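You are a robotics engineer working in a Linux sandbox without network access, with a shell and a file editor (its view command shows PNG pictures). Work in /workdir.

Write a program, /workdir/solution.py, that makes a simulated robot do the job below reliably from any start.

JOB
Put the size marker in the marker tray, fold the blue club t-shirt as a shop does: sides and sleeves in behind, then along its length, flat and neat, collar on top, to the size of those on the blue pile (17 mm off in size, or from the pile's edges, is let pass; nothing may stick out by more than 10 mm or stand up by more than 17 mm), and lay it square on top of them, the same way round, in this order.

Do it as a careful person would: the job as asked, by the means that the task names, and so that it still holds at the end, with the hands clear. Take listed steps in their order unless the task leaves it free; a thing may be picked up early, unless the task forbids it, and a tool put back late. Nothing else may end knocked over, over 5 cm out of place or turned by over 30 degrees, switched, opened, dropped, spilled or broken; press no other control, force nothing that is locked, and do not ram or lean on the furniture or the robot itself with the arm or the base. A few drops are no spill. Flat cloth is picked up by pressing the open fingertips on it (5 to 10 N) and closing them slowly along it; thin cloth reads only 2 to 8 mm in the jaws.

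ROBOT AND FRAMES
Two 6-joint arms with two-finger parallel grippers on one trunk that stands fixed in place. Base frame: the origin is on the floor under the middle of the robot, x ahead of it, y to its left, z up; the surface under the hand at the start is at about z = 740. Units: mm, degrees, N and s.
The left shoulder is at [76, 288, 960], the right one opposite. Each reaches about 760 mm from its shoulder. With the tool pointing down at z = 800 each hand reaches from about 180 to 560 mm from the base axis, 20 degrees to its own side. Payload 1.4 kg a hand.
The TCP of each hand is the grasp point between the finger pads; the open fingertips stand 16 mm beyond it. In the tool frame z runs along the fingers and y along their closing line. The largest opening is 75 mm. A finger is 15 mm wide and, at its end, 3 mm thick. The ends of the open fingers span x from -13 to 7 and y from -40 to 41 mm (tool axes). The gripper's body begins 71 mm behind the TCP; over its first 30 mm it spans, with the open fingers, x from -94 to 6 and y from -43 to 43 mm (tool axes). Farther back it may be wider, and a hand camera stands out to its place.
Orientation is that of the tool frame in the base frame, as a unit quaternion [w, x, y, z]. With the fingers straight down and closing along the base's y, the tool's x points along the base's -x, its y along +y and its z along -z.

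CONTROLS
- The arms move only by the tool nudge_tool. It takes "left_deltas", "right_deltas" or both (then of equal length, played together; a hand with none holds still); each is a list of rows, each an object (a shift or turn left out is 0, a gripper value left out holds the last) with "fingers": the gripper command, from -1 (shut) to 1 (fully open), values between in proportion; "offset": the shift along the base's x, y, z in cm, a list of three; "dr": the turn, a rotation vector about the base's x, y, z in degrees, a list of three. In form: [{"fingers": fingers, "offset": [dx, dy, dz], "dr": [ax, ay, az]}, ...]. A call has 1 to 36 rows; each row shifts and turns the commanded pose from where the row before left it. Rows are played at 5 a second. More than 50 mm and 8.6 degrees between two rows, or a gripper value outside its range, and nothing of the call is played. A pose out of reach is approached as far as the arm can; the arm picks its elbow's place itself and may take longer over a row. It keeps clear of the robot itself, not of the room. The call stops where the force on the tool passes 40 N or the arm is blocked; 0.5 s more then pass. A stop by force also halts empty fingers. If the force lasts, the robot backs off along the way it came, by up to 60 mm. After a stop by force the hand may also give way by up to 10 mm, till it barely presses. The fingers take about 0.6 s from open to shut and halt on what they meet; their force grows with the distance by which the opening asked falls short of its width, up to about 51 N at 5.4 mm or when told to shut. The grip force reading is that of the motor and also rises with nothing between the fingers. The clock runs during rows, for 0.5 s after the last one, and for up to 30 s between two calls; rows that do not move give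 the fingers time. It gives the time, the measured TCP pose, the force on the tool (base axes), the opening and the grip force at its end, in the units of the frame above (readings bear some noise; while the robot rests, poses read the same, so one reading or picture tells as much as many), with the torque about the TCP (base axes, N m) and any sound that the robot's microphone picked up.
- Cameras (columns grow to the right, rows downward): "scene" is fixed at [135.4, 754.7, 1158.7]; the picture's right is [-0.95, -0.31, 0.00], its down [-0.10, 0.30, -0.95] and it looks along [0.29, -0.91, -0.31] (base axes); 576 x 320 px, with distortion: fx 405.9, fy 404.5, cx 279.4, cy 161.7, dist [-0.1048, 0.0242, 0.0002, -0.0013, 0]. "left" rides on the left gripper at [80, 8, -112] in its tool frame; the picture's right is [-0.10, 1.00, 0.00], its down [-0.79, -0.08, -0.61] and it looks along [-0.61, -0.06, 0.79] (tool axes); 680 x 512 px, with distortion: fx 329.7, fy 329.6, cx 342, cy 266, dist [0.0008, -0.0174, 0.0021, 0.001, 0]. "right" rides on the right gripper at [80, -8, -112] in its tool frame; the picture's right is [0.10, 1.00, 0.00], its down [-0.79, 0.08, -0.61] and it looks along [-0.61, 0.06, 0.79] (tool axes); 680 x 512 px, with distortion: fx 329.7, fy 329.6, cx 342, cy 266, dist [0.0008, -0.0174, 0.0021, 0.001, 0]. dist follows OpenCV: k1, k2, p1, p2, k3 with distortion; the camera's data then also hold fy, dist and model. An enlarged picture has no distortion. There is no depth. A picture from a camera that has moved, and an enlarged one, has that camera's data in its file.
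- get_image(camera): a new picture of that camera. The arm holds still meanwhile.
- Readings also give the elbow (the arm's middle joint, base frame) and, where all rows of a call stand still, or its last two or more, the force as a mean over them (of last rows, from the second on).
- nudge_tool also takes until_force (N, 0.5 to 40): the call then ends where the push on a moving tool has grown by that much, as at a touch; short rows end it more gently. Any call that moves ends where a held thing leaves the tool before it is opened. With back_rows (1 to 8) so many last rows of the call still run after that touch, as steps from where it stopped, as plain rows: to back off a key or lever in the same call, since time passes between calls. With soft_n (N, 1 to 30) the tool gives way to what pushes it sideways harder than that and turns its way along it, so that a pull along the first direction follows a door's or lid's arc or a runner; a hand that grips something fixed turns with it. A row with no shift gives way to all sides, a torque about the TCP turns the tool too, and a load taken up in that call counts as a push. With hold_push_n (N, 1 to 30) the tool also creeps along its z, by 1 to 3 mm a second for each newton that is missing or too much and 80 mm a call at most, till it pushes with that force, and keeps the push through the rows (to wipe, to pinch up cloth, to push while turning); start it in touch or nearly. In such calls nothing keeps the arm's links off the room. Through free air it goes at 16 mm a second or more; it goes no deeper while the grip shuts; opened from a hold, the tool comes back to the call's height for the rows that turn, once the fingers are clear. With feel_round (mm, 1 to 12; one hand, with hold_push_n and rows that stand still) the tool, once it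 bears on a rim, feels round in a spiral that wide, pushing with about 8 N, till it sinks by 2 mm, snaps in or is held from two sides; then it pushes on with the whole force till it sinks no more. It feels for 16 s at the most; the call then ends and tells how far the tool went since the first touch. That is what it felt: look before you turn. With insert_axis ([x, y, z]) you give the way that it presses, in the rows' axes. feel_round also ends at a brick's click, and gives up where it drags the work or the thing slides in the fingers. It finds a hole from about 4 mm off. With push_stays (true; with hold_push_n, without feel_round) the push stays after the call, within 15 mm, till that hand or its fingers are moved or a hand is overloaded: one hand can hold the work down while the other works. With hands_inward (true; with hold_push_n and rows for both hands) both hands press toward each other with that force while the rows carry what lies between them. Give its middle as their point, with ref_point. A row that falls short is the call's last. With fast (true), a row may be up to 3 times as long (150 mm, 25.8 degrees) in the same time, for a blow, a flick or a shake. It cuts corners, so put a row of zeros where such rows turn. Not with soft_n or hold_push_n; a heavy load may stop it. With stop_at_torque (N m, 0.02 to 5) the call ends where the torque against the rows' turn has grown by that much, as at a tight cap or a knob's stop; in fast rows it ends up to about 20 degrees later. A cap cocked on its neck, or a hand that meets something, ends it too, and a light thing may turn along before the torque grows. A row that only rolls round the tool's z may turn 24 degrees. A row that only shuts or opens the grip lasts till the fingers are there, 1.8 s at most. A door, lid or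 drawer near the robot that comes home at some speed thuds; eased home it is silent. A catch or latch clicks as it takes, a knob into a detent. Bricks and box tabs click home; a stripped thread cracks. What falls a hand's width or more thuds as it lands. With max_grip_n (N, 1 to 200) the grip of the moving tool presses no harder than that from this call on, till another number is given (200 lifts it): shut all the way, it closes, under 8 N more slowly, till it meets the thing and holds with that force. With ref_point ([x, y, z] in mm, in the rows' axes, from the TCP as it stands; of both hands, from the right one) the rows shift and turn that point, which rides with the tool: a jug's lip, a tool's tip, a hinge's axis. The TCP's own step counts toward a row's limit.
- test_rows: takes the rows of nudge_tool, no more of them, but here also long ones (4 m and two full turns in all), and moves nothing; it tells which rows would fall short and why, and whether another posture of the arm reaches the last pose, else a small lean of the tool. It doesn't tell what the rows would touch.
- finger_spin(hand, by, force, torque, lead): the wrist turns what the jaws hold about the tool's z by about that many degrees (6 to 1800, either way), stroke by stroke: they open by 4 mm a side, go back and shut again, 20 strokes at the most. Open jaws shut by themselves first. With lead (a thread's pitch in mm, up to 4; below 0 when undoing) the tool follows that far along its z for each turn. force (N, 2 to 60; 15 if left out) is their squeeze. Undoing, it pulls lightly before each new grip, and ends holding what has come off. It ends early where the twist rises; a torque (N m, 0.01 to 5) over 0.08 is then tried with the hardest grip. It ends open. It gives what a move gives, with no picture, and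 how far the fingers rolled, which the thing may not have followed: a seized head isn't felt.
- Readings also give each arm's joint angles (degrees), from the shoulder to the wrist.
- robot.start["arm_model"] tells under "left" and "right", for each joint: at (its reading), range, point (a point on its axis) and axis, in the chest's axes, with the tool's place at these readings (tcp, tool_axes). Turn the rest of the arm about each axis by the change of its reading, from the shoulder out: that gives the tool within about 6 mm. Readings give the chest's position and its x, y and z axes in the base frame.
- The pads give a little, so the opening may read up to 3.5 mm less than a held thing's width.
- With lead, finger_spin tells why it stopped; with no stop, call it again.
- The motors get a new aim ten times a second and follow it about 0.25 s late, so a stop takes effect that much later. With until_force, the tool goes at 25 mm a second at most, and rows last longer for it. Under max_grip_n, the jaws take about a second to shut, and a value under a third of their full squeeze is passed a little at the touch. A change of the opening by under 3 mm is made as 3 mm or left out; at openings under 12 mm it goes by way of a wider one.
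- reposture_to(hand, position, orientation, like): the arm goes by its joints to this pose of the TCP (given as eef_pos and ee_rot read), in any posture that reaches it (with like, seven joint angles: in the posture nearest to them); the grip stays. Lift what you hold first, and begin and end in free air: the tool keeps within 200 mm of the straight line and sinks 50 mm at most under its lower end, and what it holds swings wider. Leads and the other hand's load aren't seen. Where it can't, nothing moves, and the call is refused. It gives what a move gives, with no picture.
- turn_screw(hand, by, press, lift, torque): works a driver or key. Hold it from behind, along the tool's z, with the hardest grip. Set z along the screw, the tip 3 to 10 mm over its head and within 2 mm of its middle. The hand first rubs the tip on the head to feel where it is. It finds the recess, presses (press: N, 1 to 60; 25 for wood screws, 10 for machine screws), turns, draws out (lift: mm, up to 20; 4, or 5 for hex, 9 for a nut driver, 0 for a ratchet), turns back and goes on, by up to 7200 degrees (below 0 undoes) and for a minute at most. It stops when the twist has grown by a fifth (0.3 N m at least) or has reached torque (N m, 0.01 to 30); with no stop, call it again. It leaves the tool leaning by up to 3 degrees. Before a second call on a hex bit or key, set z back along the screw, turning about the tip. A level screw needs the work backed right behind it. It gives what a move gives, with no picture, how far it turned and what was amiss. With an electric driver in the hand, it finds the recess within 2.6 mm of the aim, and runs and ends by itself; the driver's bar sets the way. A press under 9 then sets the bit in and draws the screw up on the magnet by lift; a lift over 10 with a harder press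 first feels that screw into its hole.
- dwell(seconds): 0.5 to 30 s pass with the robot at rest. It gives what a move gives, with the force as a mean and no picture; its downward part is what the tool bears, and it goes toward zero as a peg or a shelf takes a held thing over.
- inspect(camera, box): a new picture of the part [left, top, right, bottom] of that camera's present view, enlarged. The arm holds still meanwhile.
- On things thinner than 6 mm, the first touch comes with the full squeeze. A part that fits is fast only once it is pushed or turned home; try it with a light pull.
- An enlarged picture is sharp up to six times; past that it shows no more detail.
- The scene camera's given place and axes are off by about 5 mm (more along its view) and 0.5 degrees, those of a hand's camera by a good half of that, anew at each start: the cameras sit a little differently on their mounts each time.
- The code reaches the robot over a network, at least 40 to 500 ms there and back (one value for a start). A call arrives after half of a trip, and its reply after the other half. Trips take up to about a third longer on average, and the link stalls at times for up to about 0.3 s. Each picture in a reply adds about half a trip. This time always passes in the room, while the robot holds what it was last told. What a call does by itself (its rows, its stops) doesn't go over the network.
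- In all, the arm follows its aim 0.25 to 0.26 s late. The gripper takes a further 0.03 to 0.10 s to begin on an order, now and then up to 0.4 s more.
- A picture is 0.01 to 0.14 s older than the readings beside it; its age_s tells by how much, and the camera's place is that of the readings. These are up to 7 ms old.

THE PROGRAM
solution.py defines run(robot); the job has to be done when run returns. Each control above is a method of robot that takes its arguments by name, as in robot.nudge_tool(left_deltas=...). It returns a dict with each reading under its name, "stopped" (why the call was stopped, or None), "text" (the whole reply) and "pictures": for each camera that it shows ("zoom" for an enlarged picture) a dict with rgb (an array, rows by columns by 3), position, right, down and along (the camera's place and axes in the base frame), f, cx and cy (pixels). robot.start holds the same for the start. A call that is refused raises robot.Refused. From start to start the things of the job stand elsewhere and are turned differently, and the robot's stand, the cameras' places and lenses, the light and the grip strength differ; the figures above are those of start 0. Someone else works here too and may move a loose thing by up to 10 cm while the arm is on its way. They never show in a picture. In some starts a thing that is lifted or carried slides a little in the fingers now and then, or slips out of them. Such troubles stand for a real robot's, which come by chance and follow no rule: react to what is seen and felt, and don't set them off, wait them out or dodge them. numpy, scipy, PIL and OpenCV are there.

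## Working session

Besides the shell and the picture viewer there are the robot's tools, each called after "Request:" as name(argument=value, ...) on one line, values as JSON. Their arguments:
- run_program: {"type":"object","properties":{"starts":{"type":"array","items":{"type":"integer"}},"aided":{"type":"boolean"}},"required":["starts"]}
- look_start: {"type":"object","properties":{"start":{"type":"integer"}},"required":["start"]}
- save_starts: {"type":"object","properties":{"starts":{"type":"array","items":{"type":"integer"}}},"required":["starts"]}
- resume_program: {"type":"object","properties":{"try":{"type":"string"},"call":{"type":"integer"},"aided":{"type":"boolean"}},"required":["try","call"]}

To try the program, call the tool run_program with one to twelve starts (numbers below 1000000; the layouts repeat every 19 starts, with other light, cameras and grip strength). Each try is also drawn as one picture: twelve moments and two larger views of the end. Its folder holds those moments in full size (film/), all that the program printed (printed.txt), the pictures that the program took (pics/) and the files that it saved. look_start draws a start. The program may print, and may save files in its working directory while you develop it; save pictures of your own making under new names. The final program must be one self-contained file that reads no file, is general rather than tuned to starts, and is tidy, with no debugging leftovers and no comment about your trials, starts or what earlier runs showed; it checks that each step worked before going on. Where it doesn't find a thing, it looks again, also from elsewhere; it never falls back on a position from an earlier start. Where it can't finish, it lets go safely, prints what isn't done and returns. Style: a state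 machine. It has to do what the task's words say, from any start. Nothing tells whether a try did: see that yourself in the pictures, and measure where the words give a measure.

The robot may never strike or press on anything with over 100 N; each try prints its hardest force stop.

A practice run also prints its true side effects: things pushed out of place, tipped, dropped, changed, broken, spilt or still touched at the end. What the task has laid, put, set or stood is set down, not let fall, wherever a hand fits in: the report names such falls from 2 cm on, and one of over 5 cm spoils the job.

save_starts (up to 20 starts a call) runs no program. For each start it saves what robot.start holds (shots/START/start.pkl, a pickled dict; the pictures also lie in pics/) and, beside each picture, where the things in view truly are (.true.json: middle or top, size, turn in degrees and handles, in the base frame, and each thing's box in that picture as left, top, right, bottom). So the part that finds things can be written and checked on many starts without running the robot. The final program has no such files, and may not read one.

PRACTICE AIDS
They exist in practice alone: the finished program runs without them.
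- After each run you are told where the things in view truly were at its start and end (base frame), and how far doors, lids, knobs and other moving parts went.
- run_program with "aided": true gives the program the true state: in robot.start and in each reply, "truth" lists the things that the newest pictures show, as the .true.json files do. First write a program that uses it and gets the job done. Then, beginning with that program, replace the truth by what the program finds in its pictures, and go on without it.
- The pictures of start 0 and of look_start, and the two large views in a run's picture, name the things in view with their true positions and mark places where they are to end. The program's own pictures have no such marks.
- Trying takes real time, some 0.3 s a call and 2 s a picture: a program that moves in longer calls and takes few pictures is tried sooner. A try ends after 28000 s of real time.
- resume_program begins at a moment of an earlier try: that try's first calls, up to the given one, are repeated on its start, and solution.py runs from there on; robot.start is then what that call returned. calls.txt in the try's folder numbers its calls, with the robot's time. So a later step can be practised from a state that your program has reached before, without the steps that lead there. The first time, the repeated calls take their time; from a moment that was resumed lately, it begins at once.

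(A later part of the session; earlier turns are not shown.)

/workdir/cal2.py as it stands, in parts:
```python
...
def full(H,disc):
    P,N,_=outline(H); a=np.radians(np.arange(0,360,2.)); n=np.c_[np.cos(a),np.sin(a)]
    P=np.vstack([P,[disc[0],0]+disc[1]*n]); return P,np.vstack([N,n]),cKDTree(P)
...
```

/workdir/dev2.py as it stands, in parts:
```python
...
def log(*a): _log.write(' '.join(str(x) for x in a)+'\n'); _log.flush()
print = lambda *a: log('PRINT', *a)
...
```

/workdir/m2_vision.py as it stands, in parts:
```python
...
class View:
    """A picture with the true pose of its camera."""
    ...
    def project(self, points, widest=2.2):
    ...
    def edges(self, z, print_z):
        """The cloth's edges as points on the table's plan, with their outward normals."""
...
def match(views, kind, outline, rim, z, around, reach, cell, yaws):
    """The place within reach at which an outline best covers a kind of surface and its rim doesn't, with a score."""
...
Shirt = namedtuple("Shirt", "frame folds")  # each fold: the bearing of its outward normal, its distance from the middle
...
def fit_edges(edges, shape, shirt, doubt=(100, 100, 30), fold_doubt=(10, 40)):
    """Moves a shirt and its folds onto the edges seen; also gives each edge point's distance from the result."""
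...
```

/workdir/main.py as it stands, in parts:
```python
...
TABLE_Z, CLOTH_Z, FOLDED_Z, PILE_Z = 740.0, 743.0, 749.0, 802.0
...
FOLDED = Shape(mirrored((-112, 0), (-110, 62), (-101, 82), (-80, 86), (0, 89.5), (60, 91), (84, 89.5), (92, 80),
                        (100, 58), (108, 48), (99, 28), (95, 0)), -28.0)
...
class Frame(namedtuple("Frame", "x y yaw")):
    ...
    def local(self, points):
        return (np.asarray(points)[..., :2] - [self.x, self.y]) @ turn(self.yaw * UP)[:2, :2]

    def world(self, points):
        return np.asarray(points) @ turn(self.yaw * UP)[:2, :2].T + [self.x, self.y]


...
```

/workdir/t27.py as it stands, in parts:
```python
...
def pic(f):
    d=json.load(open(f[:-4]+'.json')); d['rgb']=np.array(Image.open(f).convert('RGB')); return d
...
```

```bash
cd /workdir && cat m2_vision.py
```

```text
# ---------------------------------------------------------------- pictures

WOOD = -0.23  # the blueness of the table, to which each picture's colour cast is brought


class View:
    """A picture with the true pose of its camera."""

    def __init__(self, picture, hidden=()):
        self.centre = np.array(picture["position"], float)
        self.axes = Rotation.from_matrix(np.c_[picture["right"], picture["down"], picture["along"]]).as_matrix()
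        self.lens = np.array([[picture["f"], 0, picture["cx"]], [0, picture.get("fy", picture["f"]), picture["cy"]],
                              [0, 0, 1]], float)
        self.distortion = np.array(picture.get("dist", np.zeros(5)), float)
        self.rgb = np.asarray(picture["rgb"])
        self.red, _, blue = cv2.split(cv2.GaussianBlur(self.rgb.astype(np.float32), (0, 0), 0.8))
        self.blueness = (blue - self.red) / (blue + self.red + 12)
        wood = self.blueness[(np.abs(self.blueness - WOOD) < 0.11) & (self.red > 0.6 * np.percentile(self.red, 98))]
        if len(wood) > 3000:
            self.blueness += WOOD - np.median(wood)
        self.clear = np.ones(self.red.shape, np.uint8)
        for points in hidden:
            cv2.fillConvexPoly(self.clear, cv2.convexHull(self.project(points, np.inf).astype(np.int32)), 0)
        self.clear = cv2.erode(self.clear, np.ones((17, 17), np.uint8))

    def project(self, points, widest=2.2):
        x, y, z = np.moveaxis((np.asarray(points, float) - self.centre) @ self.axes, -1, 0)
        x, y = x / np.maximum(z, 1), y / np.maximum(z, 1)
        square = np.minimum(x * x + y * y, 2.2)
        outside = (z <= 1) | (x * x + y * y > widest)
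        k1, k2, p1, p2, k3 = self.distortion
        radial = 1 + square * (k1 + square * (k2 + square * k3))
        x, y = (x * radial + 2 * p1 * x * y + p2 * (square + 2 * x * x),
                y * radial + 2 * p2 * x * y + p1 * (square + 2 * y * y))
        pixels = np.stack([x, y], -1) * np.diag(self.lens)[:2] + self.lens[:2, 2]
        pixels[outside] = -1e4
        return pixels

    def rays(self, pixels):
        flat = cv2.undistortPoints(np.asarray(pixels, float).reshape(-1, 1, 2), self.lens, self.distortion)[:, 0]
        return np.c_[flat, np.ones(len(flat))]

    def on_plane(self, pixels, z):
        return hit_plane(self.centre, self.rays(pixels) @ self.axes.T, z)

    def sample(self, kind, points):
        """What `kind` makes of the picture, at a grid of points in the room; 0 where they aren't seen."""
        pixels = self.project(points).astype(np.float32)
        return cv2.remap(np.float32(kind(self)) * self.clear, pixels[..., 0], pixels[..., 1], cv2.INTER_LINEAR)

    # Kinds of surface: 1 where the picture shows one, -1 where it shows what lies round it, else 0.

    def cloth(self):
        return 1.0 * (self.blueness > 0.16) - (self.blueness < WOOD + 0.07)

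    def table(self):
        return 1.0 * (self.blueness < WOOD + 0.05) - ((self.blueness > WOOD + 0.07) & (self.blueness < 0.16))

    def tray(self):
        return 1.0 * (np.abs(self.blueness - 0.08) < 0.11) - (self.blueness < WOOD + 0.07)

    def label(self):
        white = (np.abs(self.blueness + 0.05) < 0.09) & (self.red > 0.7 * cv2.dilate(self.red, np.ones((15, 15))))
        white &= self.red > 0.1 * np.percentile(self.red, 98)
        return 2.0 * cv2.morphologyEx(np.uint8(white), cv2.MORPH_CLOSE, np.ones((9, 9))) - 1

    def cloth_edges(self):
        """Pixels where blue cloth borders on wood or yellow print, the directions out of the cloth, and which are print."""
        mask = cv2.morphologyEx((self.blueness > 0.1).astype(np.uint8), cv2.MORPH_OPEN, np.ones((3, 3)))
        contours = [c[:, 0].astype(float) for c in cv2.findContours(mask, cv2.RETR_LIST, cv2.CHAIN_APPROX_NONE)[0]
                    if len(c) >= 60]
        if not contours:
            return np.zeros((0, 2)), np.zeros((0, 2)), np.zeros(0, bool)
        pixels = np.vstack([c[::2] for c in contours])
        normals = np.vstack([(np.roll(c, -3, 0) - np.roll(c, 3, 0))[::2, ::-1] * [-1, 1] for c in contours])
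        normals /= np.linalg.norm(normals, axis=1)[:, None] + 1e-9
        across = (pixels[:, None] + np.arange(-5, 5.1, 0.5)[:, None] * normals[:, None])[..., ::-1].transpose(2, 0, 1)
        blueness, red = (map_coordinates(image, across, order=1, mode="nearest") for image in (self.blueness, self.red))
        good = ((blueness[:, 0] > 0.18) & (blueness[:, -1] < -0.14) & (red[:, -1] > 1.4 * red[:, 0])
                & (map_coordinates(self.clear, across, order=0).min(axis=1) > 0))
        outside = np.clip((red - red[:, :1]) / (red[:, -1:] - red[:, :1] + 1e-6), 0, 1).sum(axis=1)
        pixels = pixels + (5.25 - 0.5 * outside)[:, None] * normals
        return pixels[good], normals[good], blueness[good, -1] < WOOD - 0.13

    def edges(self, z, print_z):
        """The cloth's edges as points on the table's plan, with their outward normals."""
        pixels, normals, printed = self.cloth_edges()
        if not len(pixels):
            return pixels, normals
        heights = np.where(printed, print_z, z)
        points = self.on_plane(pixels, heights)[:, :2]
        normals = (self.on_plane(pixels + normals[:, ::-1] * [1, -1], heights)[:, :2] - points)[:, ::-1] * [1, -1]
        return points, normals / (np.linalg.norm(normals, axis=1)[:, None] + 1e-9)


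def hit_plane(centre, directions, z):
    return centre + directions * ((z - centre[2]) / np.minimum(directions[:, 2], -1e-3))[:, None]


def plan(views, kind, frame, along, across, z):
    """What the views show of a kind of surface on a level grid: rows run along the frame, columns across it."""
    flat = frame.world(np.stack(np.meshgrid(along, across, indexing="ij"), -1))
    grid = np.dstack([flat, np.full(flat.shape[:2], z)])
    return np.clip(sum(view.sample(kind, grid) for view in views), -1, 1)


def gripper_hulls(opening):
    """Convex parts of the gripper that its own camera sees, in the tool frame."""
    half = opening / 2
    finger = np.array([(4, half, 16), (4, half + 3, 16), (-8, half, 16), (10, half + 24, -66), (10, half, -66),
                       (8, half + 16, -45), (-40, half, -10), (-90, half, -66), (-20, half + 24, -75)])
    body = np.array([(x, y, z) for x in (14, -60) for y in (-46, 46) for z in (-66, -90)], float)
    return [finger, finger * [1, -1, 1], body]


# ---------------------------------------------------------------- finding things

def match(views, kind, outline, rim, z, around, reach, cell, yaws):
    """The place within reach at which an outline best covers a kind of surface and its rim doesn't, with a score."""
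    half = int((np.linalg.norm(outline, axis=1).max() + rim) / cell) + 1
    steps = cell * np.arange(-half - int(reach / cell), half + int(reach / cell) + 1)
    seen = plan(views, kind, Frame(*around[:2], 0), steps, steps, z)
    best = (-np.inf, None)
    for yaw in yaws:
        shape = np.zeros((2 * half + 1,) * 2, np.uint8)
        corners = Frame(0, 0, yaw).world(outline)[:, ::-1] / cell + half
        cv2.fillPoly(shape, [np.round(16 * corners).astype(int)], 1, shift=4)
        ring = cv2.dilate(shape, cv2.getStructuringElement(cv2.MORPH_ELLIPSE, (2 * int(rim / cell) + 1,) * 2)) - shape
        score = cv2.matchTemplate(seen, np.float32(shape / shape.sum() - ring / ring.sum()) / 2, cv2.TM_CCORR)
        row, column = np.unravel_index(score.argmax(), score.shape)
        if score[row, column] > best[0]:
            best = (score[row, column], Frame(around[0] + steps[half + row], around[1] + steps[half + column], yaw))
    return best[1], best[0]


def match_shirt(views):
    return match(views, View.cloth, FLAT.outline, 40, CLOTH_Z, (450, 0), 440, 8, range(-180, 180, 5))


Table = namedtuple("Table", "near far right left")


def find_table(views, middle):
    """The table's edges round a point on it."""
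    def extent(steps, profile):
        total, centre = np.cumsum(profile), len(steps) // 2
        return steps[total[:centre].argmin()], steps[centre + total[centre:].argmax()]

    steps, band = np.arange(-900, 900, 2.0), np.arange(-120, 120, 6.0)
    frame = Frame(*middle[:2], 0)
    return Table(*extent(frame.x + steps, plan(views, View.table, frame, steps, band, TABLE_Z).mean(axis=1) - 0.02),
                 *extent(frame.y + steps, plan(views, View.table, frame, band + 120, steps, TABLE_Z).mean(axis=0) - 0.02))


Marker = namedtuple("Marker", "x y yaw base_z")


def found(place, score, least):
    return place if score > least else None


def find_tray(view, around):
    place, _ = match([view], View.tray, TRAY, 15, 750, around, 250, 4, range(-90, 90, 6))
    return found(*match([view], View.tray, TRAY, 12, 750, place, 8, 1, place.yaw + np.arange(-6, 7, 1.5)), 0.55)


def find_marker(view, around, base_z, reach=220):
    z = base_z + MARKER_HEIGHT
    place, _ = match([view], View.label, LABEL, 8, z, around, reach, 2, range(-90, 90, 8))
    return found(*match([view], View.label, LABEL, 5, z, place, 5, 0.7, place.yaw + np.arange(-8, 9, 2.0)), 0.55)


def find_pile(view, around):
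    place, score = match([view], View.cloth, FOLDED.outline, 20, PILE_Z - 6, around, 200, 4, range(-45, 46, 3))
    points, normals = view.edges(PILE_Z - 6, PILE_Z)
    on_top = place.local(points)[:, 0] > -85  # nearer than that, the shirts below show too
    if score < 0.52 or on_top.sum() < 100:
        return None
    pile, misses = fit_edges((points[on_top], normals[on_top]), FOLDED, Shirt(place, []))
    return found(pile.frame, (misses < 4).sum() / ((misses < 25).sum() + 20), 0.6)


Shirt = namedtuple("Shirt", "frame folds")  # each fold: the bearing of its outward normal, its distance from the middle


def visible_edges(shape, folds=()):
    """Points on the edges that a shirt shows from above, their outward normals, and the fold they lie on or -1."""
    corners = [(corner, -1) for corner in shape.outline]
    for index, (angle, distance) in enumerate(folds):
        kept = []
        for (start, owner), (end, _) in zip(corners, corners[1:] + corners[:1]):
            before, after = start @ toward(angle)[:2] - distance, end @ toward(angle)[:2] - distance
            if before <= 0:
                kept.append((start, owner))
            if (before <= 0) != (after <= 0):
                kept.append((start + before / (before - after) * (end - start), index if before <= 0 else owner))
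        corners = kept
    ring = np.array([toward(angle)[:2] for angle in range(0, 360, 2)])
    points, normals, owners = [[shape.disc, 0] + DISC_RADIUS * ring], [-ring], [np.full(len(ring), -1)]
    for (start, owner), (end, _) in zip(corners, corners[1:] + corners[:1]):
        length = np.linalg.norm(end - start) + 1e-9
        shares = np.arange(0.75, length, 1.5) / length
        points.append(start + shares[:, None] * (end - start))
        normals.append(np.tile((end - start)[::-1] * [-1, 1] / length, (len(shares), 1)))
        owners.append(np.full(len(shares), owner))
    return np.vstack(points), np.vstack(normals), np.concatenate(owners)


def fit_edges(edges, shape, shirt, doubt=(100, 100, 30), fold_doubt=(10, 40)):
    """Moves a shirt and its folds onto the edges seen; also gives each edge point's distance from the result."""
    points, normals = edges
    frame, folds = shirt.frame, np.array(shirt.folds, float).reshape(-1, 2)
    prior = 12 / np.r_[doubt, np.tile(fold_doubt, len(folds))]
    moved = np.zeros(len(prior))
    for reach in (30, 20, 14, 10, 7, 5, 4, 3, 3):
        model, outward, owners = visible_edges(shape, folds)
        local = frame.local(points)
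        tree = cKDTree(np.c_[model, 20 * outward])
        distance, nearest = tree.query(np.c_[local, 20 * normals @ turn(frame.yaw * UP)[:2, :2]])
        normal, offset = outward[nearest], local - model[nearest]
        weight = (distance < 4 * reach + 10) / (1 + (offset ** 2).sum(1) / reach ** 2)
        slopes = np.c_[normal, np.radians(local[:, 0] * normal[:, 1] - local[:, 1] * normal[:, 0])]
        for index in range(len(folds)):
            slopes = np.c_[slopes, (owners[nearest] == index)[:, None] * np.c_[slopes[:, 2], np.ones(len(local))]]
        step = np.linalg.lstsq(np.vstack([slopes * weight[:, None], np.diag(prior)]),
                               np.r_[(offset * normal).sum(1) * weight, -prior * moved], rcond=None)[0]
        moved += step
        frame, folds = frame.moved(*step[:3]), folds + step[3:].reshape(-1, 2)
    return Shirt(frame, folds), np.linalg.norm(offset, axis=1)


def shirt_edges(view, shirt):
    """The edges in a view, at the heights that they and the print have after so many folds."""
    return view.edges(*[(CLOTH_Z, CLOTH_Z), (746, 750), (FOLDED_Z, 758)][len(shirt.folds)])


def between_folds(shirt, along):
    """The middle of a shirt with both sides folded in, so far along it, and half its width there."""
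    left, right = ((distance - along * np.cos(np.radians(angle))) / np.sin(np.radians(angle))
                   for angle, distance in shirt.folds)
    return shirt.frame.moved(along, (left + right) / 2, shirt.folds[:, 0].mean()), (left - right) / 2


# ---------------------------------------------------------------- the flat shirt as a measure

EDGE_POINTS, EDGE_NORMALS, _ = visible_edges(FLAT)
EDGE_TREE = cKDTree(EDGE_POINTS)

Fix = namedtuple("Fix", "centre axes weights share")


def fix_camera(view, shirt):
    """The camera's pose in the shirt's frame, from the outline, with weights that tell how well each part is known."""
    pixels, normals, _ = view.cloth_edges()
    if len(pixels) < 150:
        return None
    rays = [view.rays(pixels + step) for step in ((0, 0), (1, 0), (0, 1), normals)]
    start_centre, start_axes = np.r_[shirt.local(view.centre), view.centre[2]], turn(-shirt.yaw * UP) @ view.axes

    def cast(change, directions):
        return hit_plane(start_centre + change[:3], directions @ (turn(change[3:] / 5) @ start_axes).T, CLOTH_Z)[:, :2]

    change = np.zeros(6)
    for reach in (40, 30, 20, 14, 10, 7, 5, 4, 3, 2, 1.5, 1, 1):
        points, beside, below, outward = (cast(change, directions) for directions in rays)
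        distance, nearest = EDGE_TREE.query(points)
        normal = EDGE_NORMALS[nearest]
        per_pixel = np.hypot(((beside - points) * normal).sum(1), ((below - points) * normal).sum(1)) + 1e-6
        miss = ((points - EDGE_POINTS[nearest]) * normal).sum(1) / per_pixel
        far = np.maximum(np.abs(miss), (distance - 2) / per_pixel / 2)
        weight = (distance < 120) * (np.abs(((outward - points) * normal).sum(1)) > 0.7 * per_pixel)
        weight = weight / (1 + (far / reach) ** 2) ** 2
        slopes = np.stack([((cast(change + step, rays[0]) - points) * normal).sum(1) / per_pixel / 0.1
                           for step in 0.1 * np.eye(6)], 1)
        information = slopes.T @ (slopes * weight[:, None])
        damping = np.eye(6) * 3 * (reach / 22) ** 2
        change -= np.linalg.solve(information + damping, slopes.T @ (weight * miss) + damping @ change)
    if (far < 1.5).sum() < 150:
        return None
    doubt = 6 * np.linalg.inv(information + 1e-6 * np.eye(6)) + 0.25 * np.eye(6)
    return Fix(start_centre + change[:3], turn(change[3:] / 5) @ start_axes,
               np.linalg.cholesky(np.linalg.inv(doubt)).T, (far < 1.5).mean())


def least_squares(residuals, start, rounds=6, step=0.01):
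    """Gauss-Newton on residuals(x), which gives robustly weighted groups and a plain prior."""
    x = np.array(start, float)
    for done in range(rounds):
        groups, prior = residuals(x)
        size = np.sqrt((groups ** 2).mean(axis=1))
        weight = 1 / np.sqrt(1 + (size / (2 * max(np.median(size), 1))) ** 4)[:, None] if done else 1.0
        now = np.r_[(groups * weight).ravel(), prior]
        slopes = np.stack([(np.r_[(g * weight).ravel(), p] - now) / step
                           for g, p in (residuals(x + d) for d in step * np.eye(len(x)))], 1)
        x -= np.linalg.lstsq(slopes, now, rcond=None)[0]
    return x, np.sqrt((residuals(x)[0] ** 2).mean(axis=1))


def sight(view, shirt):
    """The camera fixed on the flat shirt's outline, or None."""
    fix = fix_camera(view, shirt)
    if fix is None or fix.share < 0.7:
        other = fix_camera(view, match_shirt([view])[0])
        if other is not None and (fix is None or other.share > fix.share):
            fix = other
    return fix if fix is not None and fix.share > 0.55 else None
```

```bash
cd /workdir && cat dev2.py v3.py
```

```text
# ---------------------------------------------------------------- dev only
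import time, pickle, os, sys, json, traceback
np.set_printoptions(precision=1, suppress=True, linewidth=200)
_log = open('log.txt', 'a')
def log(*a): _log.write(' '.join(str(x) for x in a)+'\n'); _log.flush()
print = lambda *a: log('PRINT', *a)
def I(x): return np.round(np.array(x, float)).astype(int).tolist()
def shirt_truth(sh):
    c = np.array(sh['own_corners'])[:, :2]; v = (c[0]-c[1])+(c[3]-c[2]); return Frame(*c.mean(0), bearing(v)-90).moved(226-173.5)
def stack():
    f, out = sys._getframe(2), []
    while f:
        if f.f_code.co_name not in ('play', 'move', 'run', 'f', 'g', '<lambda>', '<listcomp>', '<dictcomp>', '<module>') and isinstance(f.f_locals.get('self'), (Job, Rig)): out.append(f.f_code.co_name)
        f = f.f_back
    return '/'.join(out[::-1][:1]+out[::-1][1:][-2:])
class Spy:
    def __init__(s, r): s.r = r; s.start = r.start; s.Refused = r.Refused; s.n = 0; s.seen = {}; s.piles = []; s.note(r.start); s.first = dict(s.seen)
    def note(s, r):
        for o in r.get('truth') or []: s.seen[o['name']] = o
        P = [o for o in r.get('truth') or [] if o['name'] == 'folded club t-shirt']
        if len(P) >= 3: s.piles = sorted(P, key=lambda o: -o['centre'][2])
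    def __getattr__(s, k):
        def f(**kw):
            t = time.time(); r = getattr(s.r, k)(**kw); s.n += 1; s.note(r)
            if k == 'nudge_tool':
                rig = s.job.rig; msg = f"{s.n} [{stack()}] t={r['time_s']} rt={time.time()-t:.0f} {'STOP '+r['stopped'][:70] if r['stopped'] else ''}"; old = rig.state; rig.state = r
                for h in HANDS:
                    if h+'_deltas' in kw: msg += f" | {h[0]} {I(rig.pose(h).tip)} F{I(r[h+'_ft_force'])} w{r[h+'_gripper_width']}"
                rig.state = old; log(msg)
                for l in r['text'].split('\n'):
                    if not (l.startswith(('left_', 'right_', 'chest', 'time_s', 'stopped in')) or 'allow a turn' in l or 'so far' in l): log('     !', l[:170])
            return r
        return f
def variant():
    for k in range(100):
        try: os.close(os.open('/workdir/tmp/claim_%d' % k, os.O_CREAT | os.O_EXCL)); return k
        except FileExistsError: pass
def after(cls, name):
    def deco(hook):
        f = getattr(cls, name)
        def g(self, *a, **k):
            r = f(self, *a, **k)
            try: hook(self, r, *a, **k)
            except Exception: log('HOOK', name, traceback.format_exc()[-400:])
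            return r
        g.__name__ = name; setattr(cls, name, g)
    return deco
def fresh(J): J.robot.get_image(camera='scene'); return J.robot.seen.get('blue club t-shirt')
def frame_of(J, o): return Frame(*J.mine(o['centre']), o['yaw']+90+J.dyaw)
def picture(views, F, R, z, s=.6, R2=None):
    P = F.world(np.stack(np.meshgrid(np.arange(R, -R, -s), np.arange(R2 or R, -(R2 or R), -s), indexing='ij'), -1)); G = np.dstack([P, np.full(P.shape[:2], z)]); out = np.zeros(G.shape, np.float32); W = np.zeros(G.shape[:2], np.float32)+1e-9
    for v in views:
        px = v.project(G).astype(np.float32); d = v.centre-G; w = (d[..., 2]/np.linalg.norm(d, axis=2))**12*cv2.remap(cv2.erode(v.clear, np.ones((3, 3)), borderValue=0).astype(np.float32), px[..., 0], px[..., 1], cv2.INTER_LINEAR)
        out += cv2.remap(v.rgb, px[..., 0], px[..., 1], cv2.INTER_LINEAR)*w[..., None]; W += w
    return np.ascontiguousarray((255*(out/W[..., None]/255)**.7).astype(np.uint8)[..., ::-1])
def zoom(J, p, name, half=60):
    if not hasattr(J, 'sv'): J.sv = View(J.robot.start['pictures']['scene'])
    u = J.sv.project(np.array([p]))[0]; x, y = np.clip(u[0], half, 576-half), np.clip(u[1], half*.56, 320-half*.56)
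    im = J.robot.inspect(camera='scene', box=[int(x-half), int(y-half*.55), int(x+half), int(y+half*.55)])['pictures']['zoom']['rgb']
    cv2.imwrite(name+'.png', (255*(np.asarray(im)/255.)**.7).astype(np.uint8)[..., ::-1])
def tips(J, F, tag):
    o = fresh(J)
    if o: log('TIPS', tag, 'own', I(F.local(J.mine(np.array(o['own_corners']))).ravel()), 'neck', I(F.local(J.mine(o['neck']))), 'top', o['top_z'], 'mid', o['centre'][2], 'corners', I(F.local(J.mine(np.array(o['corners']))).ravel()))
def piles(J, tag):
    if J.robot.piles: log('PILES', tag, *[I(np.r_[J.pile.local(J.mine(o['centre'])), o['yaw']+90+J.dyaw-J.pile.yaw]) for o in J.robot.piles], 'from home', I(np.array(J.robot.piles[0]['centre'][:2])-J.robot.first['folded club t-shirt']['centre'][:2]))
@after(Job, 'survey')
def _(J, r):
    S = J.shirt.frame; o = J.robot.first.get('blue club t-shirt'); log('SURVEY', np.array(S), np.array(J.rig.table), 'misfit', J.rig.misfits, *[J.rig.arms[h].errors for h in HANDS])
    if o: T = shirt_truth(o); J.mine = lambda p: S.world(T.local(np.array(p, float))); J.dyaw = S.yaw-T.yaw; log('  off', np.array(S)-T)
@after(Rig, 'calibrate')
def _(rig, r, *a): rig.misfits = r[1]
@after(Rig, 'look_from')
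def _(rig, r, *a): rig.last = r
@after(Job, 'seek')
def _(J, r, name, *a):
    o = J.robot.piles[0] if name == 'pile' and J.robot.piles else J.robot.seen.get({'tray': 'marker tray'}.get(name, name))
    log('SEEK', name, np.array(r[0]), o and np.array(r[0][:3])-frame_of(J, o), 'wall', round(r[0][1]-J.rig.table.right))
    if name == 'pile' and J.pile: piles(J, 'seen')
@after(Job, 'measure_shirt')
def _(J, r, guess):
    J.nm = getattr(J, 'nm', 0)+1; log('FOUND', J.nm, np.array(J.shirt.frame), J.shirt.folds.ravel(), 'off', np.array(J.shirt.frame)-guess.frame); n = len(J.shirt.folds); F = J.shirt.frame
    cv2.imwrite(f'v{4 if abs(F.yaw) < 45 and n == 2 else n+1}.png', picture(J.rig.last, F.moved(0, 0, -90), 300 if n < 2 else 170, 746, 1, 300))
    o = J.robot.seen.get('blue club t-shirt')
    if o: log('TIPS', f'm{n}', 'own', I(F.local(J.mine(np.array(o['own_corners']))).ravel()), 'neck', I(F.local(J.mine(o['neck']))), 'top', o['top_z'])
_find_tray = find_tray
def find_tray(view, around):
    r = _find_tray(view, around); log('  tray', r and np.array(r), r and round(match([view], View.tray, TRAY, 12, 750, r, 1, 1, [r.yaw])[1], 2)); return r
@after(Job, 'corrected')
def _(J, r, stop, views): log('  hover', *[r[h].tip[:2]-stop[h].tip[:2] for h in r])
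@after(Rig, 'lower')
def _(rig, r, stop, *a): log('  lowered', *[rig.pose(h).tip-stop[h].tip for h in stop])
@after(Job, 'pinch_up')
def _(J, r, stop, *a): log('PINCH', *[(I(J.shirt.frame.local(stop[h].tip)), I(J.shirt.frame.local(p)), J.rig.opening(h)) for h, p in zip(HANDS, r)])
@after(Rig, 'carry')
def _(rig, r, stops, *a):
    J = rig.robot.job
    if 'left' in stops[0] and rig.pose('left').tip[2] > 1000 and hasattr(J, 'mine'):
        l, r = rig.pose('left').tip, rig.pose('right').tip; tips(J, Frame(*(l+r)[:2]/2, bearing(l-r)-90), 'hang')
@after(Job, 'lay_on_pile')
def _(J, r):
    if hasattr(J, 'mine'): tips(J, J.pile, 'laid')
def end_views(J):
    F = J.pile
    rig = J.rig; top = rig.last; P = rig.eased({'left': Pose(F.at(0, 215, 850), tool_axes(F.yaw-90, 55, F.yaw-90))}); v = rig.look_from(P)[0]; rig.last = top
    u = v.project(np.array([F.at(0, 60, 810)]))[0]; x, y = int(np.clip(u[0], 170, 510)), int(np.clip(u[1], 80, 430))
    im = J.robot.inspect(camera='left', box=[x-170, y-80, x+170, y+80])['pictures']['zoom']['rgb']; cv2.imwrite('s6.png', (255*(np.asarray(im)/255.)**.55).astype(np.uint8)[::-1, ::-1, ::-1]); rig.park('left')
    if hasattr(J, 'mine'): fresh(J); F = frame_of(J, J.robot.piles[0]); tips(J, F, 'end'); piles(J, 'end')
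    im = picture(J.rig.last, F, 170, 820); c = int(170/.6); a, b = int(114.5/.6), int(94.5/.6); cv2.rectangle(im, (c-b, c-a), (c+b, c+a), (0, 255, 255), 1); cv2.imwrite('v6.png', im)
    v = J.rig.last[0]; pickle.dump(dict(view={k: x for k, x in v.__dict__.items() if k not in ('red', 'blueness')}, pile=tuple(F)), open('end.pkl', 'wb'))
@after(Job, 'inspect')
def _(J, r): end_views(J)
VARIANTS = [{}]
def run(robot):
    spy = Spy(robot); V = VARIANTS[variant() % len(VARIANTS)]; globals().update(V); log('KIND', ' '.join(f'{k[:6]}={v}' for k, v in V.items() if not isinstance(v, (list, dict)))); spy.job = J = Job(spy)
    try: J.run()
    except Exception: log('CRASH', traceback.format_exc())
VARIANTS = [dict(LAY='A'), dict(LAY='B', LAYING=[(138, 1025, 1), (138, 975, 1), (70, 970, 1), (5, 937, 0.7), (-55, 880, 0.2), (-85, 840, 0), (-96, 822, 0)])]
```

```bash
cd /workdir && cat t29.py; cat sm.py; cat res2.py; ls runs/035_start121/ runs/035_start121/pics | head -80; grep -v '^[0-9]* \[' runs/035_start121/log.txt | cut -c1-200 | tail -30
```

```text
exec(open('t27.py').read().split("if __name__")[0])
T=[]
for run in sorted(glob.glob('runs/034_start*')):
    m=re.search(r'SEEK tray \[([^\]]*)\]',open(run+'/log.txt').read()); M=np.array(m.group(1).split(),float); out=[]
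    for f in sorted(glob.glob(run+'/pics/*_right.png'))[7:17]:
        v=View(pic(f)); place,_=match([v],View.tray,TRAY,15,750,M,250,4,range(-90,90,6)); p,s=match([v],View.tray,TRAY,12,750,place,8,1,place.yaw+np.arange(-6,7,1.5))
        if s>.55 and np.hypot(*(np.array(p)[:2]-M[:2]))>40 or (run.endswith('109') and f[-13:-10] in ('084','091')):
            im=np.ascontiguousarray((255*(v.rgb/255.)**.6).astype(np.uint8)[...,::-1]); k=v.tray(); im[k>.5]=im[k>.5]//2+np.uint8([0,100,0])
            cv2.polylines(im,[v.project(np.c_[p.world(TRAY),np.full(len(TRAY),750)]).astype(np.int32)],True,(0,0,255),2); cv2.putText(im,f'{run[14:]} {s:.2f}',(5,500),0,1,(0,255,255),2); T.append(cv2.resize(im,(320,241)))
T+=[T[0]*0]*(-len(T)%5); cv2.imwrite('tmp/a.png',np.vstack([np.hstack(T[i:i+5]) for i in range(0,len(T),5)]))
# sm.py run: one compact summary per start
import sys,glob,re
items=[]
for d in glob.glob(f'runs/{sys.argv[1]}_start*'):
    L=open(d+'/log.txt').read().split('\n'); g=lambda p:[l for l in L if l.startswith(p)]
    sq=lambda s: re.sub(r'\s+',' ',s.replace(',','')).replace('[ ','[')
    out=[d.split('start')[1],g('KIND')[0][5:]]
    P=g('PINCH'); out.append('side '+' '.join(re.findall(r'\], ([\d.]+)\)',' '.join(P[:2]))))
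    F=g('FOUND'); T=g('TIPS m2')
    if T: out.append('strip '+'/'.join(str(round(float(x))) for x in re.findall(r'-?\d+\.\d*',re.findall(r'\[.*?\]',F[-1])[1]))+' t'+str(eval(re.search(r'own (\[.*?\])',T[-1]).group(1))[1::2]).replace(',','')+' '+T[-1].split('top')[1])
    if len(P)>2: out.append('mid '+sq(' '.join(f'{a[1]}>{b} w{w}' for a,b,w in eval('['+P[-1][6:].replace(') (','),(')+']'))))
    out.append('x%d'%(len([l for l in L if '/pinch/press' in l])-len(P)))
    E=g('TIPS end')
    if E: out.append('\n      '+sq(E[0][9:])+' '+sq(g('PILES end')[0].split('from')[1]))
    odd=[l[:150] for l in L if l.startswith(('PRINT','CRASH','HOOK','     !')) and 'Done.' not in l]+[l[:110] for l in L if 'STOP' in l and 'pinch/press' not in l]
    items.append((out[1],int(out[0]),' '.join(out)+''.join('\n      ## '+sq(x) for x in odd[:5])))
for i in sorted(items): print(i[2])
# res2.py run [starts]: top view and side view of each laid shirt -> tmp/a.png
import sys,glob,re,cv2,numpy as np
run=sys.argv[1]; T=[]
ds=[d for d in glob.glob(f'runs/{run}_start*') if glob.glob(d+'/v6.png') and (len(sys.argv)<3 or d.split('start')[1] in sys.argv[2].split(','))]
kind=lambda d:(re.findall(r'KIND (.*)',open(d+'/log.txt').read()) or [''])[0]
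for d in sorted(ds,key=lambda d:(kind(d),int(d.split('start')[1]))):
    a=cv2.imread(d+'/v6.png')[50:516,60:506]; b=cv2.imread(d+'/s6.png'); W=320 if len(ds)>6 or len(ds)==5 else 400
    if len(ds) in (11,12): W=266
    a=cv2.resize(a,(W,int(W*a.shape[0]/a.shape[1])),interpolation=cv2.INTER_AREA); b=cv2.resize(b,(W,int(W*.47)),interpolation=cv2.INTER_AREA)
    cv2.putText(a,d.split('start')[1]+' '+kind(d),(2,12),0,.42,(0,255,0),1); T.append(np.vstack([a,b]))
n=1600//W; T+=[T[0]*0]*(-len(T)%n)
cv2.imwrite('tmp/a.png',np.vstack([np.hstack(T[i:i+n]) for i in range(0,len(T),n)]))
runs/035_start121/:
calls.txt
film
film.png
log.txt
pics
printed.txt
solution.py
v1.png
v2.png
v3.png

runs/035_start121/pics:
000_left.json
000_left.png
000_right.json
000_right.png
000_scene.json
000_scene.png
001_left.json
001_left.png
002_right.json
002_right.png
003_scene.json
003_scene.png
008_left.json
008_left.png
012_left.json
012_left.png
016_left.json
016_left.png
020_left.json
020_left.png
024_left.json
024_left.png
028_left.json
028_left.png
033_right.json
033_right.png
037_right.json
037_right.png
041_right.json
041_right.png
045_right.json
045_right.png
049_right.json
049_right.png
053_right.json
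053_right.png
058_right.json
058_right.png
062_right.json
062_right.png
065_right.json
065_right.png
069_right.json
069_right.png
073_right.json
073_right.png
077_right.json
077_right.png
083_right.json
083_right.png
092_right.json
092_right.png
097_left.json
097_left.png
098_right.json
098_right.png
110_left.json
110_left.png
111_right.json
111_right.png
113_left.json
113_left.png
114_right.json
114_right.png
128_left.json
128_left.png
129_right.json
  tray [ 565.  -327.1    0. ] 0.9
SEEK tray [ 565.  -327.1    0. ] [ 1.3 -1.8  0. ] wall 177
SEEK size marker [ 307.2 -205.7   -4.   802. ] [3.5 0.5 1. ] wall 299
  lowered [ 2.  -0.2 -0.2]
  tray [ 559.  -326.1    0. ] 0.6
  tray [ 565.  -326.1    0. ] 0.73
SEEK tray [ 565.  -326.1    0. ] [ 1.3 -0.8  0. ] wall 178
FOUND 1 [480.  133.5   4.5] [] off [-0.2  1.8  0.3]
TIPS m0 own [-225, 165, -226, -167, 119, -255, 122, 250] neck [208, -2] top 748.0
  lowered [ 1.4 -0.8  2.1] [1.2 1.6 1.8]
FOUND 2 [455.4 141.5  88.6] [] off [ 2.3 -0.2  3.6]
TIPS m0 own [-224, 165, -221, -166, 119, -251, 123, 253] neck [209, 1] top 749.0
  hover [ 0.7 -2.2] [3.5 2.1]
  lowered [3.9 0.1 2.3] [2.2 1.4 2.7]
PINCH ([184, 92], [187, 85], 3.2) ([-212, 90], [-210, 86], 2.9)
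FOUND 3 [380.  143.4  90.3] [90.1 89.7] off [ 2.  -0.   1.7]
TIPS m1 own [-221, 30, -222, -164, 125, -251, 116, -51] neck [207, 3] top 765.0
  hover [ 5.3 -0.5] [1.  0.8]
  lowered [4.8 0.1 1.6] [1.3 0.9 1.9]
PINCH ([186, -79], [188, -84], 2.9) ([-213, -74], [-214, -78], 2.6)
FOUND 4 [385.7 142.5  90.8] [ 88.9  97.1 -90.9  88.1] off [-4.2 -0.9  0.5]
TIPS m2 own [-218, 33, -216, -12, 131, 60, 117, -50] neck [206, 3] top 765.0
  lowered [ 2.1 -0.2  0.6] [2.3 0.5 1.3]
PRINT make_room: the pile isn't in sight
PRINT make_room: the pile isn't in sight
PRINT make_room: the pile isn't in sight
PRINT make_room: the pile isn't in sight
PRINT make_room: the pile isn't in sight
PRINT Giving up at the step make_room
PRINT Not done: fold the shirt; lay it on the pile
```

```bash
cd /workdir && cat t27.py | head -20; grep -n 'SEEK pile' runs/035_start121/log.txt; ls runs/035_start121/pics | grep png | tail -32 | tr '\n' ' '
cat > t30.py <<'E'
exec(open('t27.py').read().split("if __name__")[0])
run='runs/035_start121'
m=re.search(r'SEEK pile \[([^\]]*)\]',open(run+'/log.txt').read()); M=np.array(m.group(1).split(),float); print(M)
T=[]
for f in sorted(glob.glob(run+'/pics/*_right.png'))[-25:][:5]+[run+'/pics/058_right.png',run+'/pics/062_right.png']:
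    v=View(pic(f)); place, score = match([v], View.cloth, FOLDED.outline, 20, PILE_Z - 6, M, 200, 4, range(-45, 46, 3))
    points, normals = v.edges(PILE_Z - 6, PILE_Z); on_top = place.local(points)[:, 0] > -85
    pile, misses = fit_edges((points[on_top], normals[on_top]), FOLDED, Shirt(place, []))
    print(f[-13:],np.round(place),round(score,2),on_top.sum(),np.round(pile.frame),(misses<4).sum(),(misses<25).sum())
    im=np.ascontiguousarray((255*(v.rgb/255.)**.6).astype(np.uint8)[...,::-1])
    cv2.polylines(im,[v.project(np.c_[place.world(FOLDED.outline),np.full(len(FOLDED.outline),796)]).astype(np.int32)],True,(0,0,255),2); T.append(cv2.resize(im,(400,301)))
T+=[T[0]*0]*(-len(T)%4); cv2.imwrite('tmp/a.png',np.vstack([np.hstack(T[i:i+4]) for i in range(0,len(T),4)]))
E
python3 t30.py
```

```text
import glob, json, re, sys
exec(open('main.py').read())
from PIL import Image
np.set_printoptions(precision=2, suppress=True, linewidth=200)
def pic(f):
    d=json.load(open(f[:-4]+'.json')); d['rgb']=np.array(Image.open(f).convert('RGB')); return d
def marker_views():
    for run in sorted(glob.glob('runs/03[23]_start*')):
        m=re.search(r'SEEK size marker \[([^\]]*)\]',open(run+'/log.txt').read())
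        if not m: continue
        M=np.array(m.group(1).split(),float); n=0
        for f in sorted(glob.glob(run+'/pics/*_right.png'))[8:]:
            d=json.load(open(f[:-4]+'.json'))
            if d['position'][2]<975 and d['along'][2]>-.7 and np.hypot(*(np.array(d['position'][:2])-M[:2]))<160 and abs(d['along'][1])>.7:
                yield run,f,M; n+=1
                if n==1: break
if __name__=='__main__':
    tiles=[]
    for run,f,M in marker_views():
        v=View(pic(f)); z=822
21:SEEK pile [ 349.8 -211.5   -4.8] [ 1.1 -0.3  0.2] wall 297
144_left.png 145_right.png 157_right.png 160_right.png 163_right.png 166_right.png 170_right.png 173_right.png 178_right.png 182_right.png 185_right.png 188_right.png 192_right.png 195_right.png 200_right.png 204_right.png 207_right.png 210_right.png 213_right.png 217_right.png 222_right.png 225_right.png 228_right.png 232_right.png 235_right.png 238_right.png 244_right.png 247_right.png 250_right.png 253_right.png 256_right.png 260_right.png [ 349.8 -211.5   -4.8]
173_right.png [514. -12.  -3.] 0.55 271 [514. -15.  -3.] 46 229
178_right.png [338. -12.   3.] 0.66 532 [372. -27.   0.] 63 216
182_right.png [ 330. -220.   -3.] 0.66 545 [ 328. -218.   -4.] 217 284
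185_right.png [334. -12.   6.] 0.66 512 [369. -26.   0.] 61 212
188_right.png [502. -20.  -6.] 0.43 331 [498. -12.   2.] 104 207
058_right.png [ 330. -220.   -3.] 0.68 558 [ 326. -218.   -4.] 206 273
062_right.png [ 334. -216.   -3.] 0.67 564 [ 334. -217.   -4.] 297 309
```

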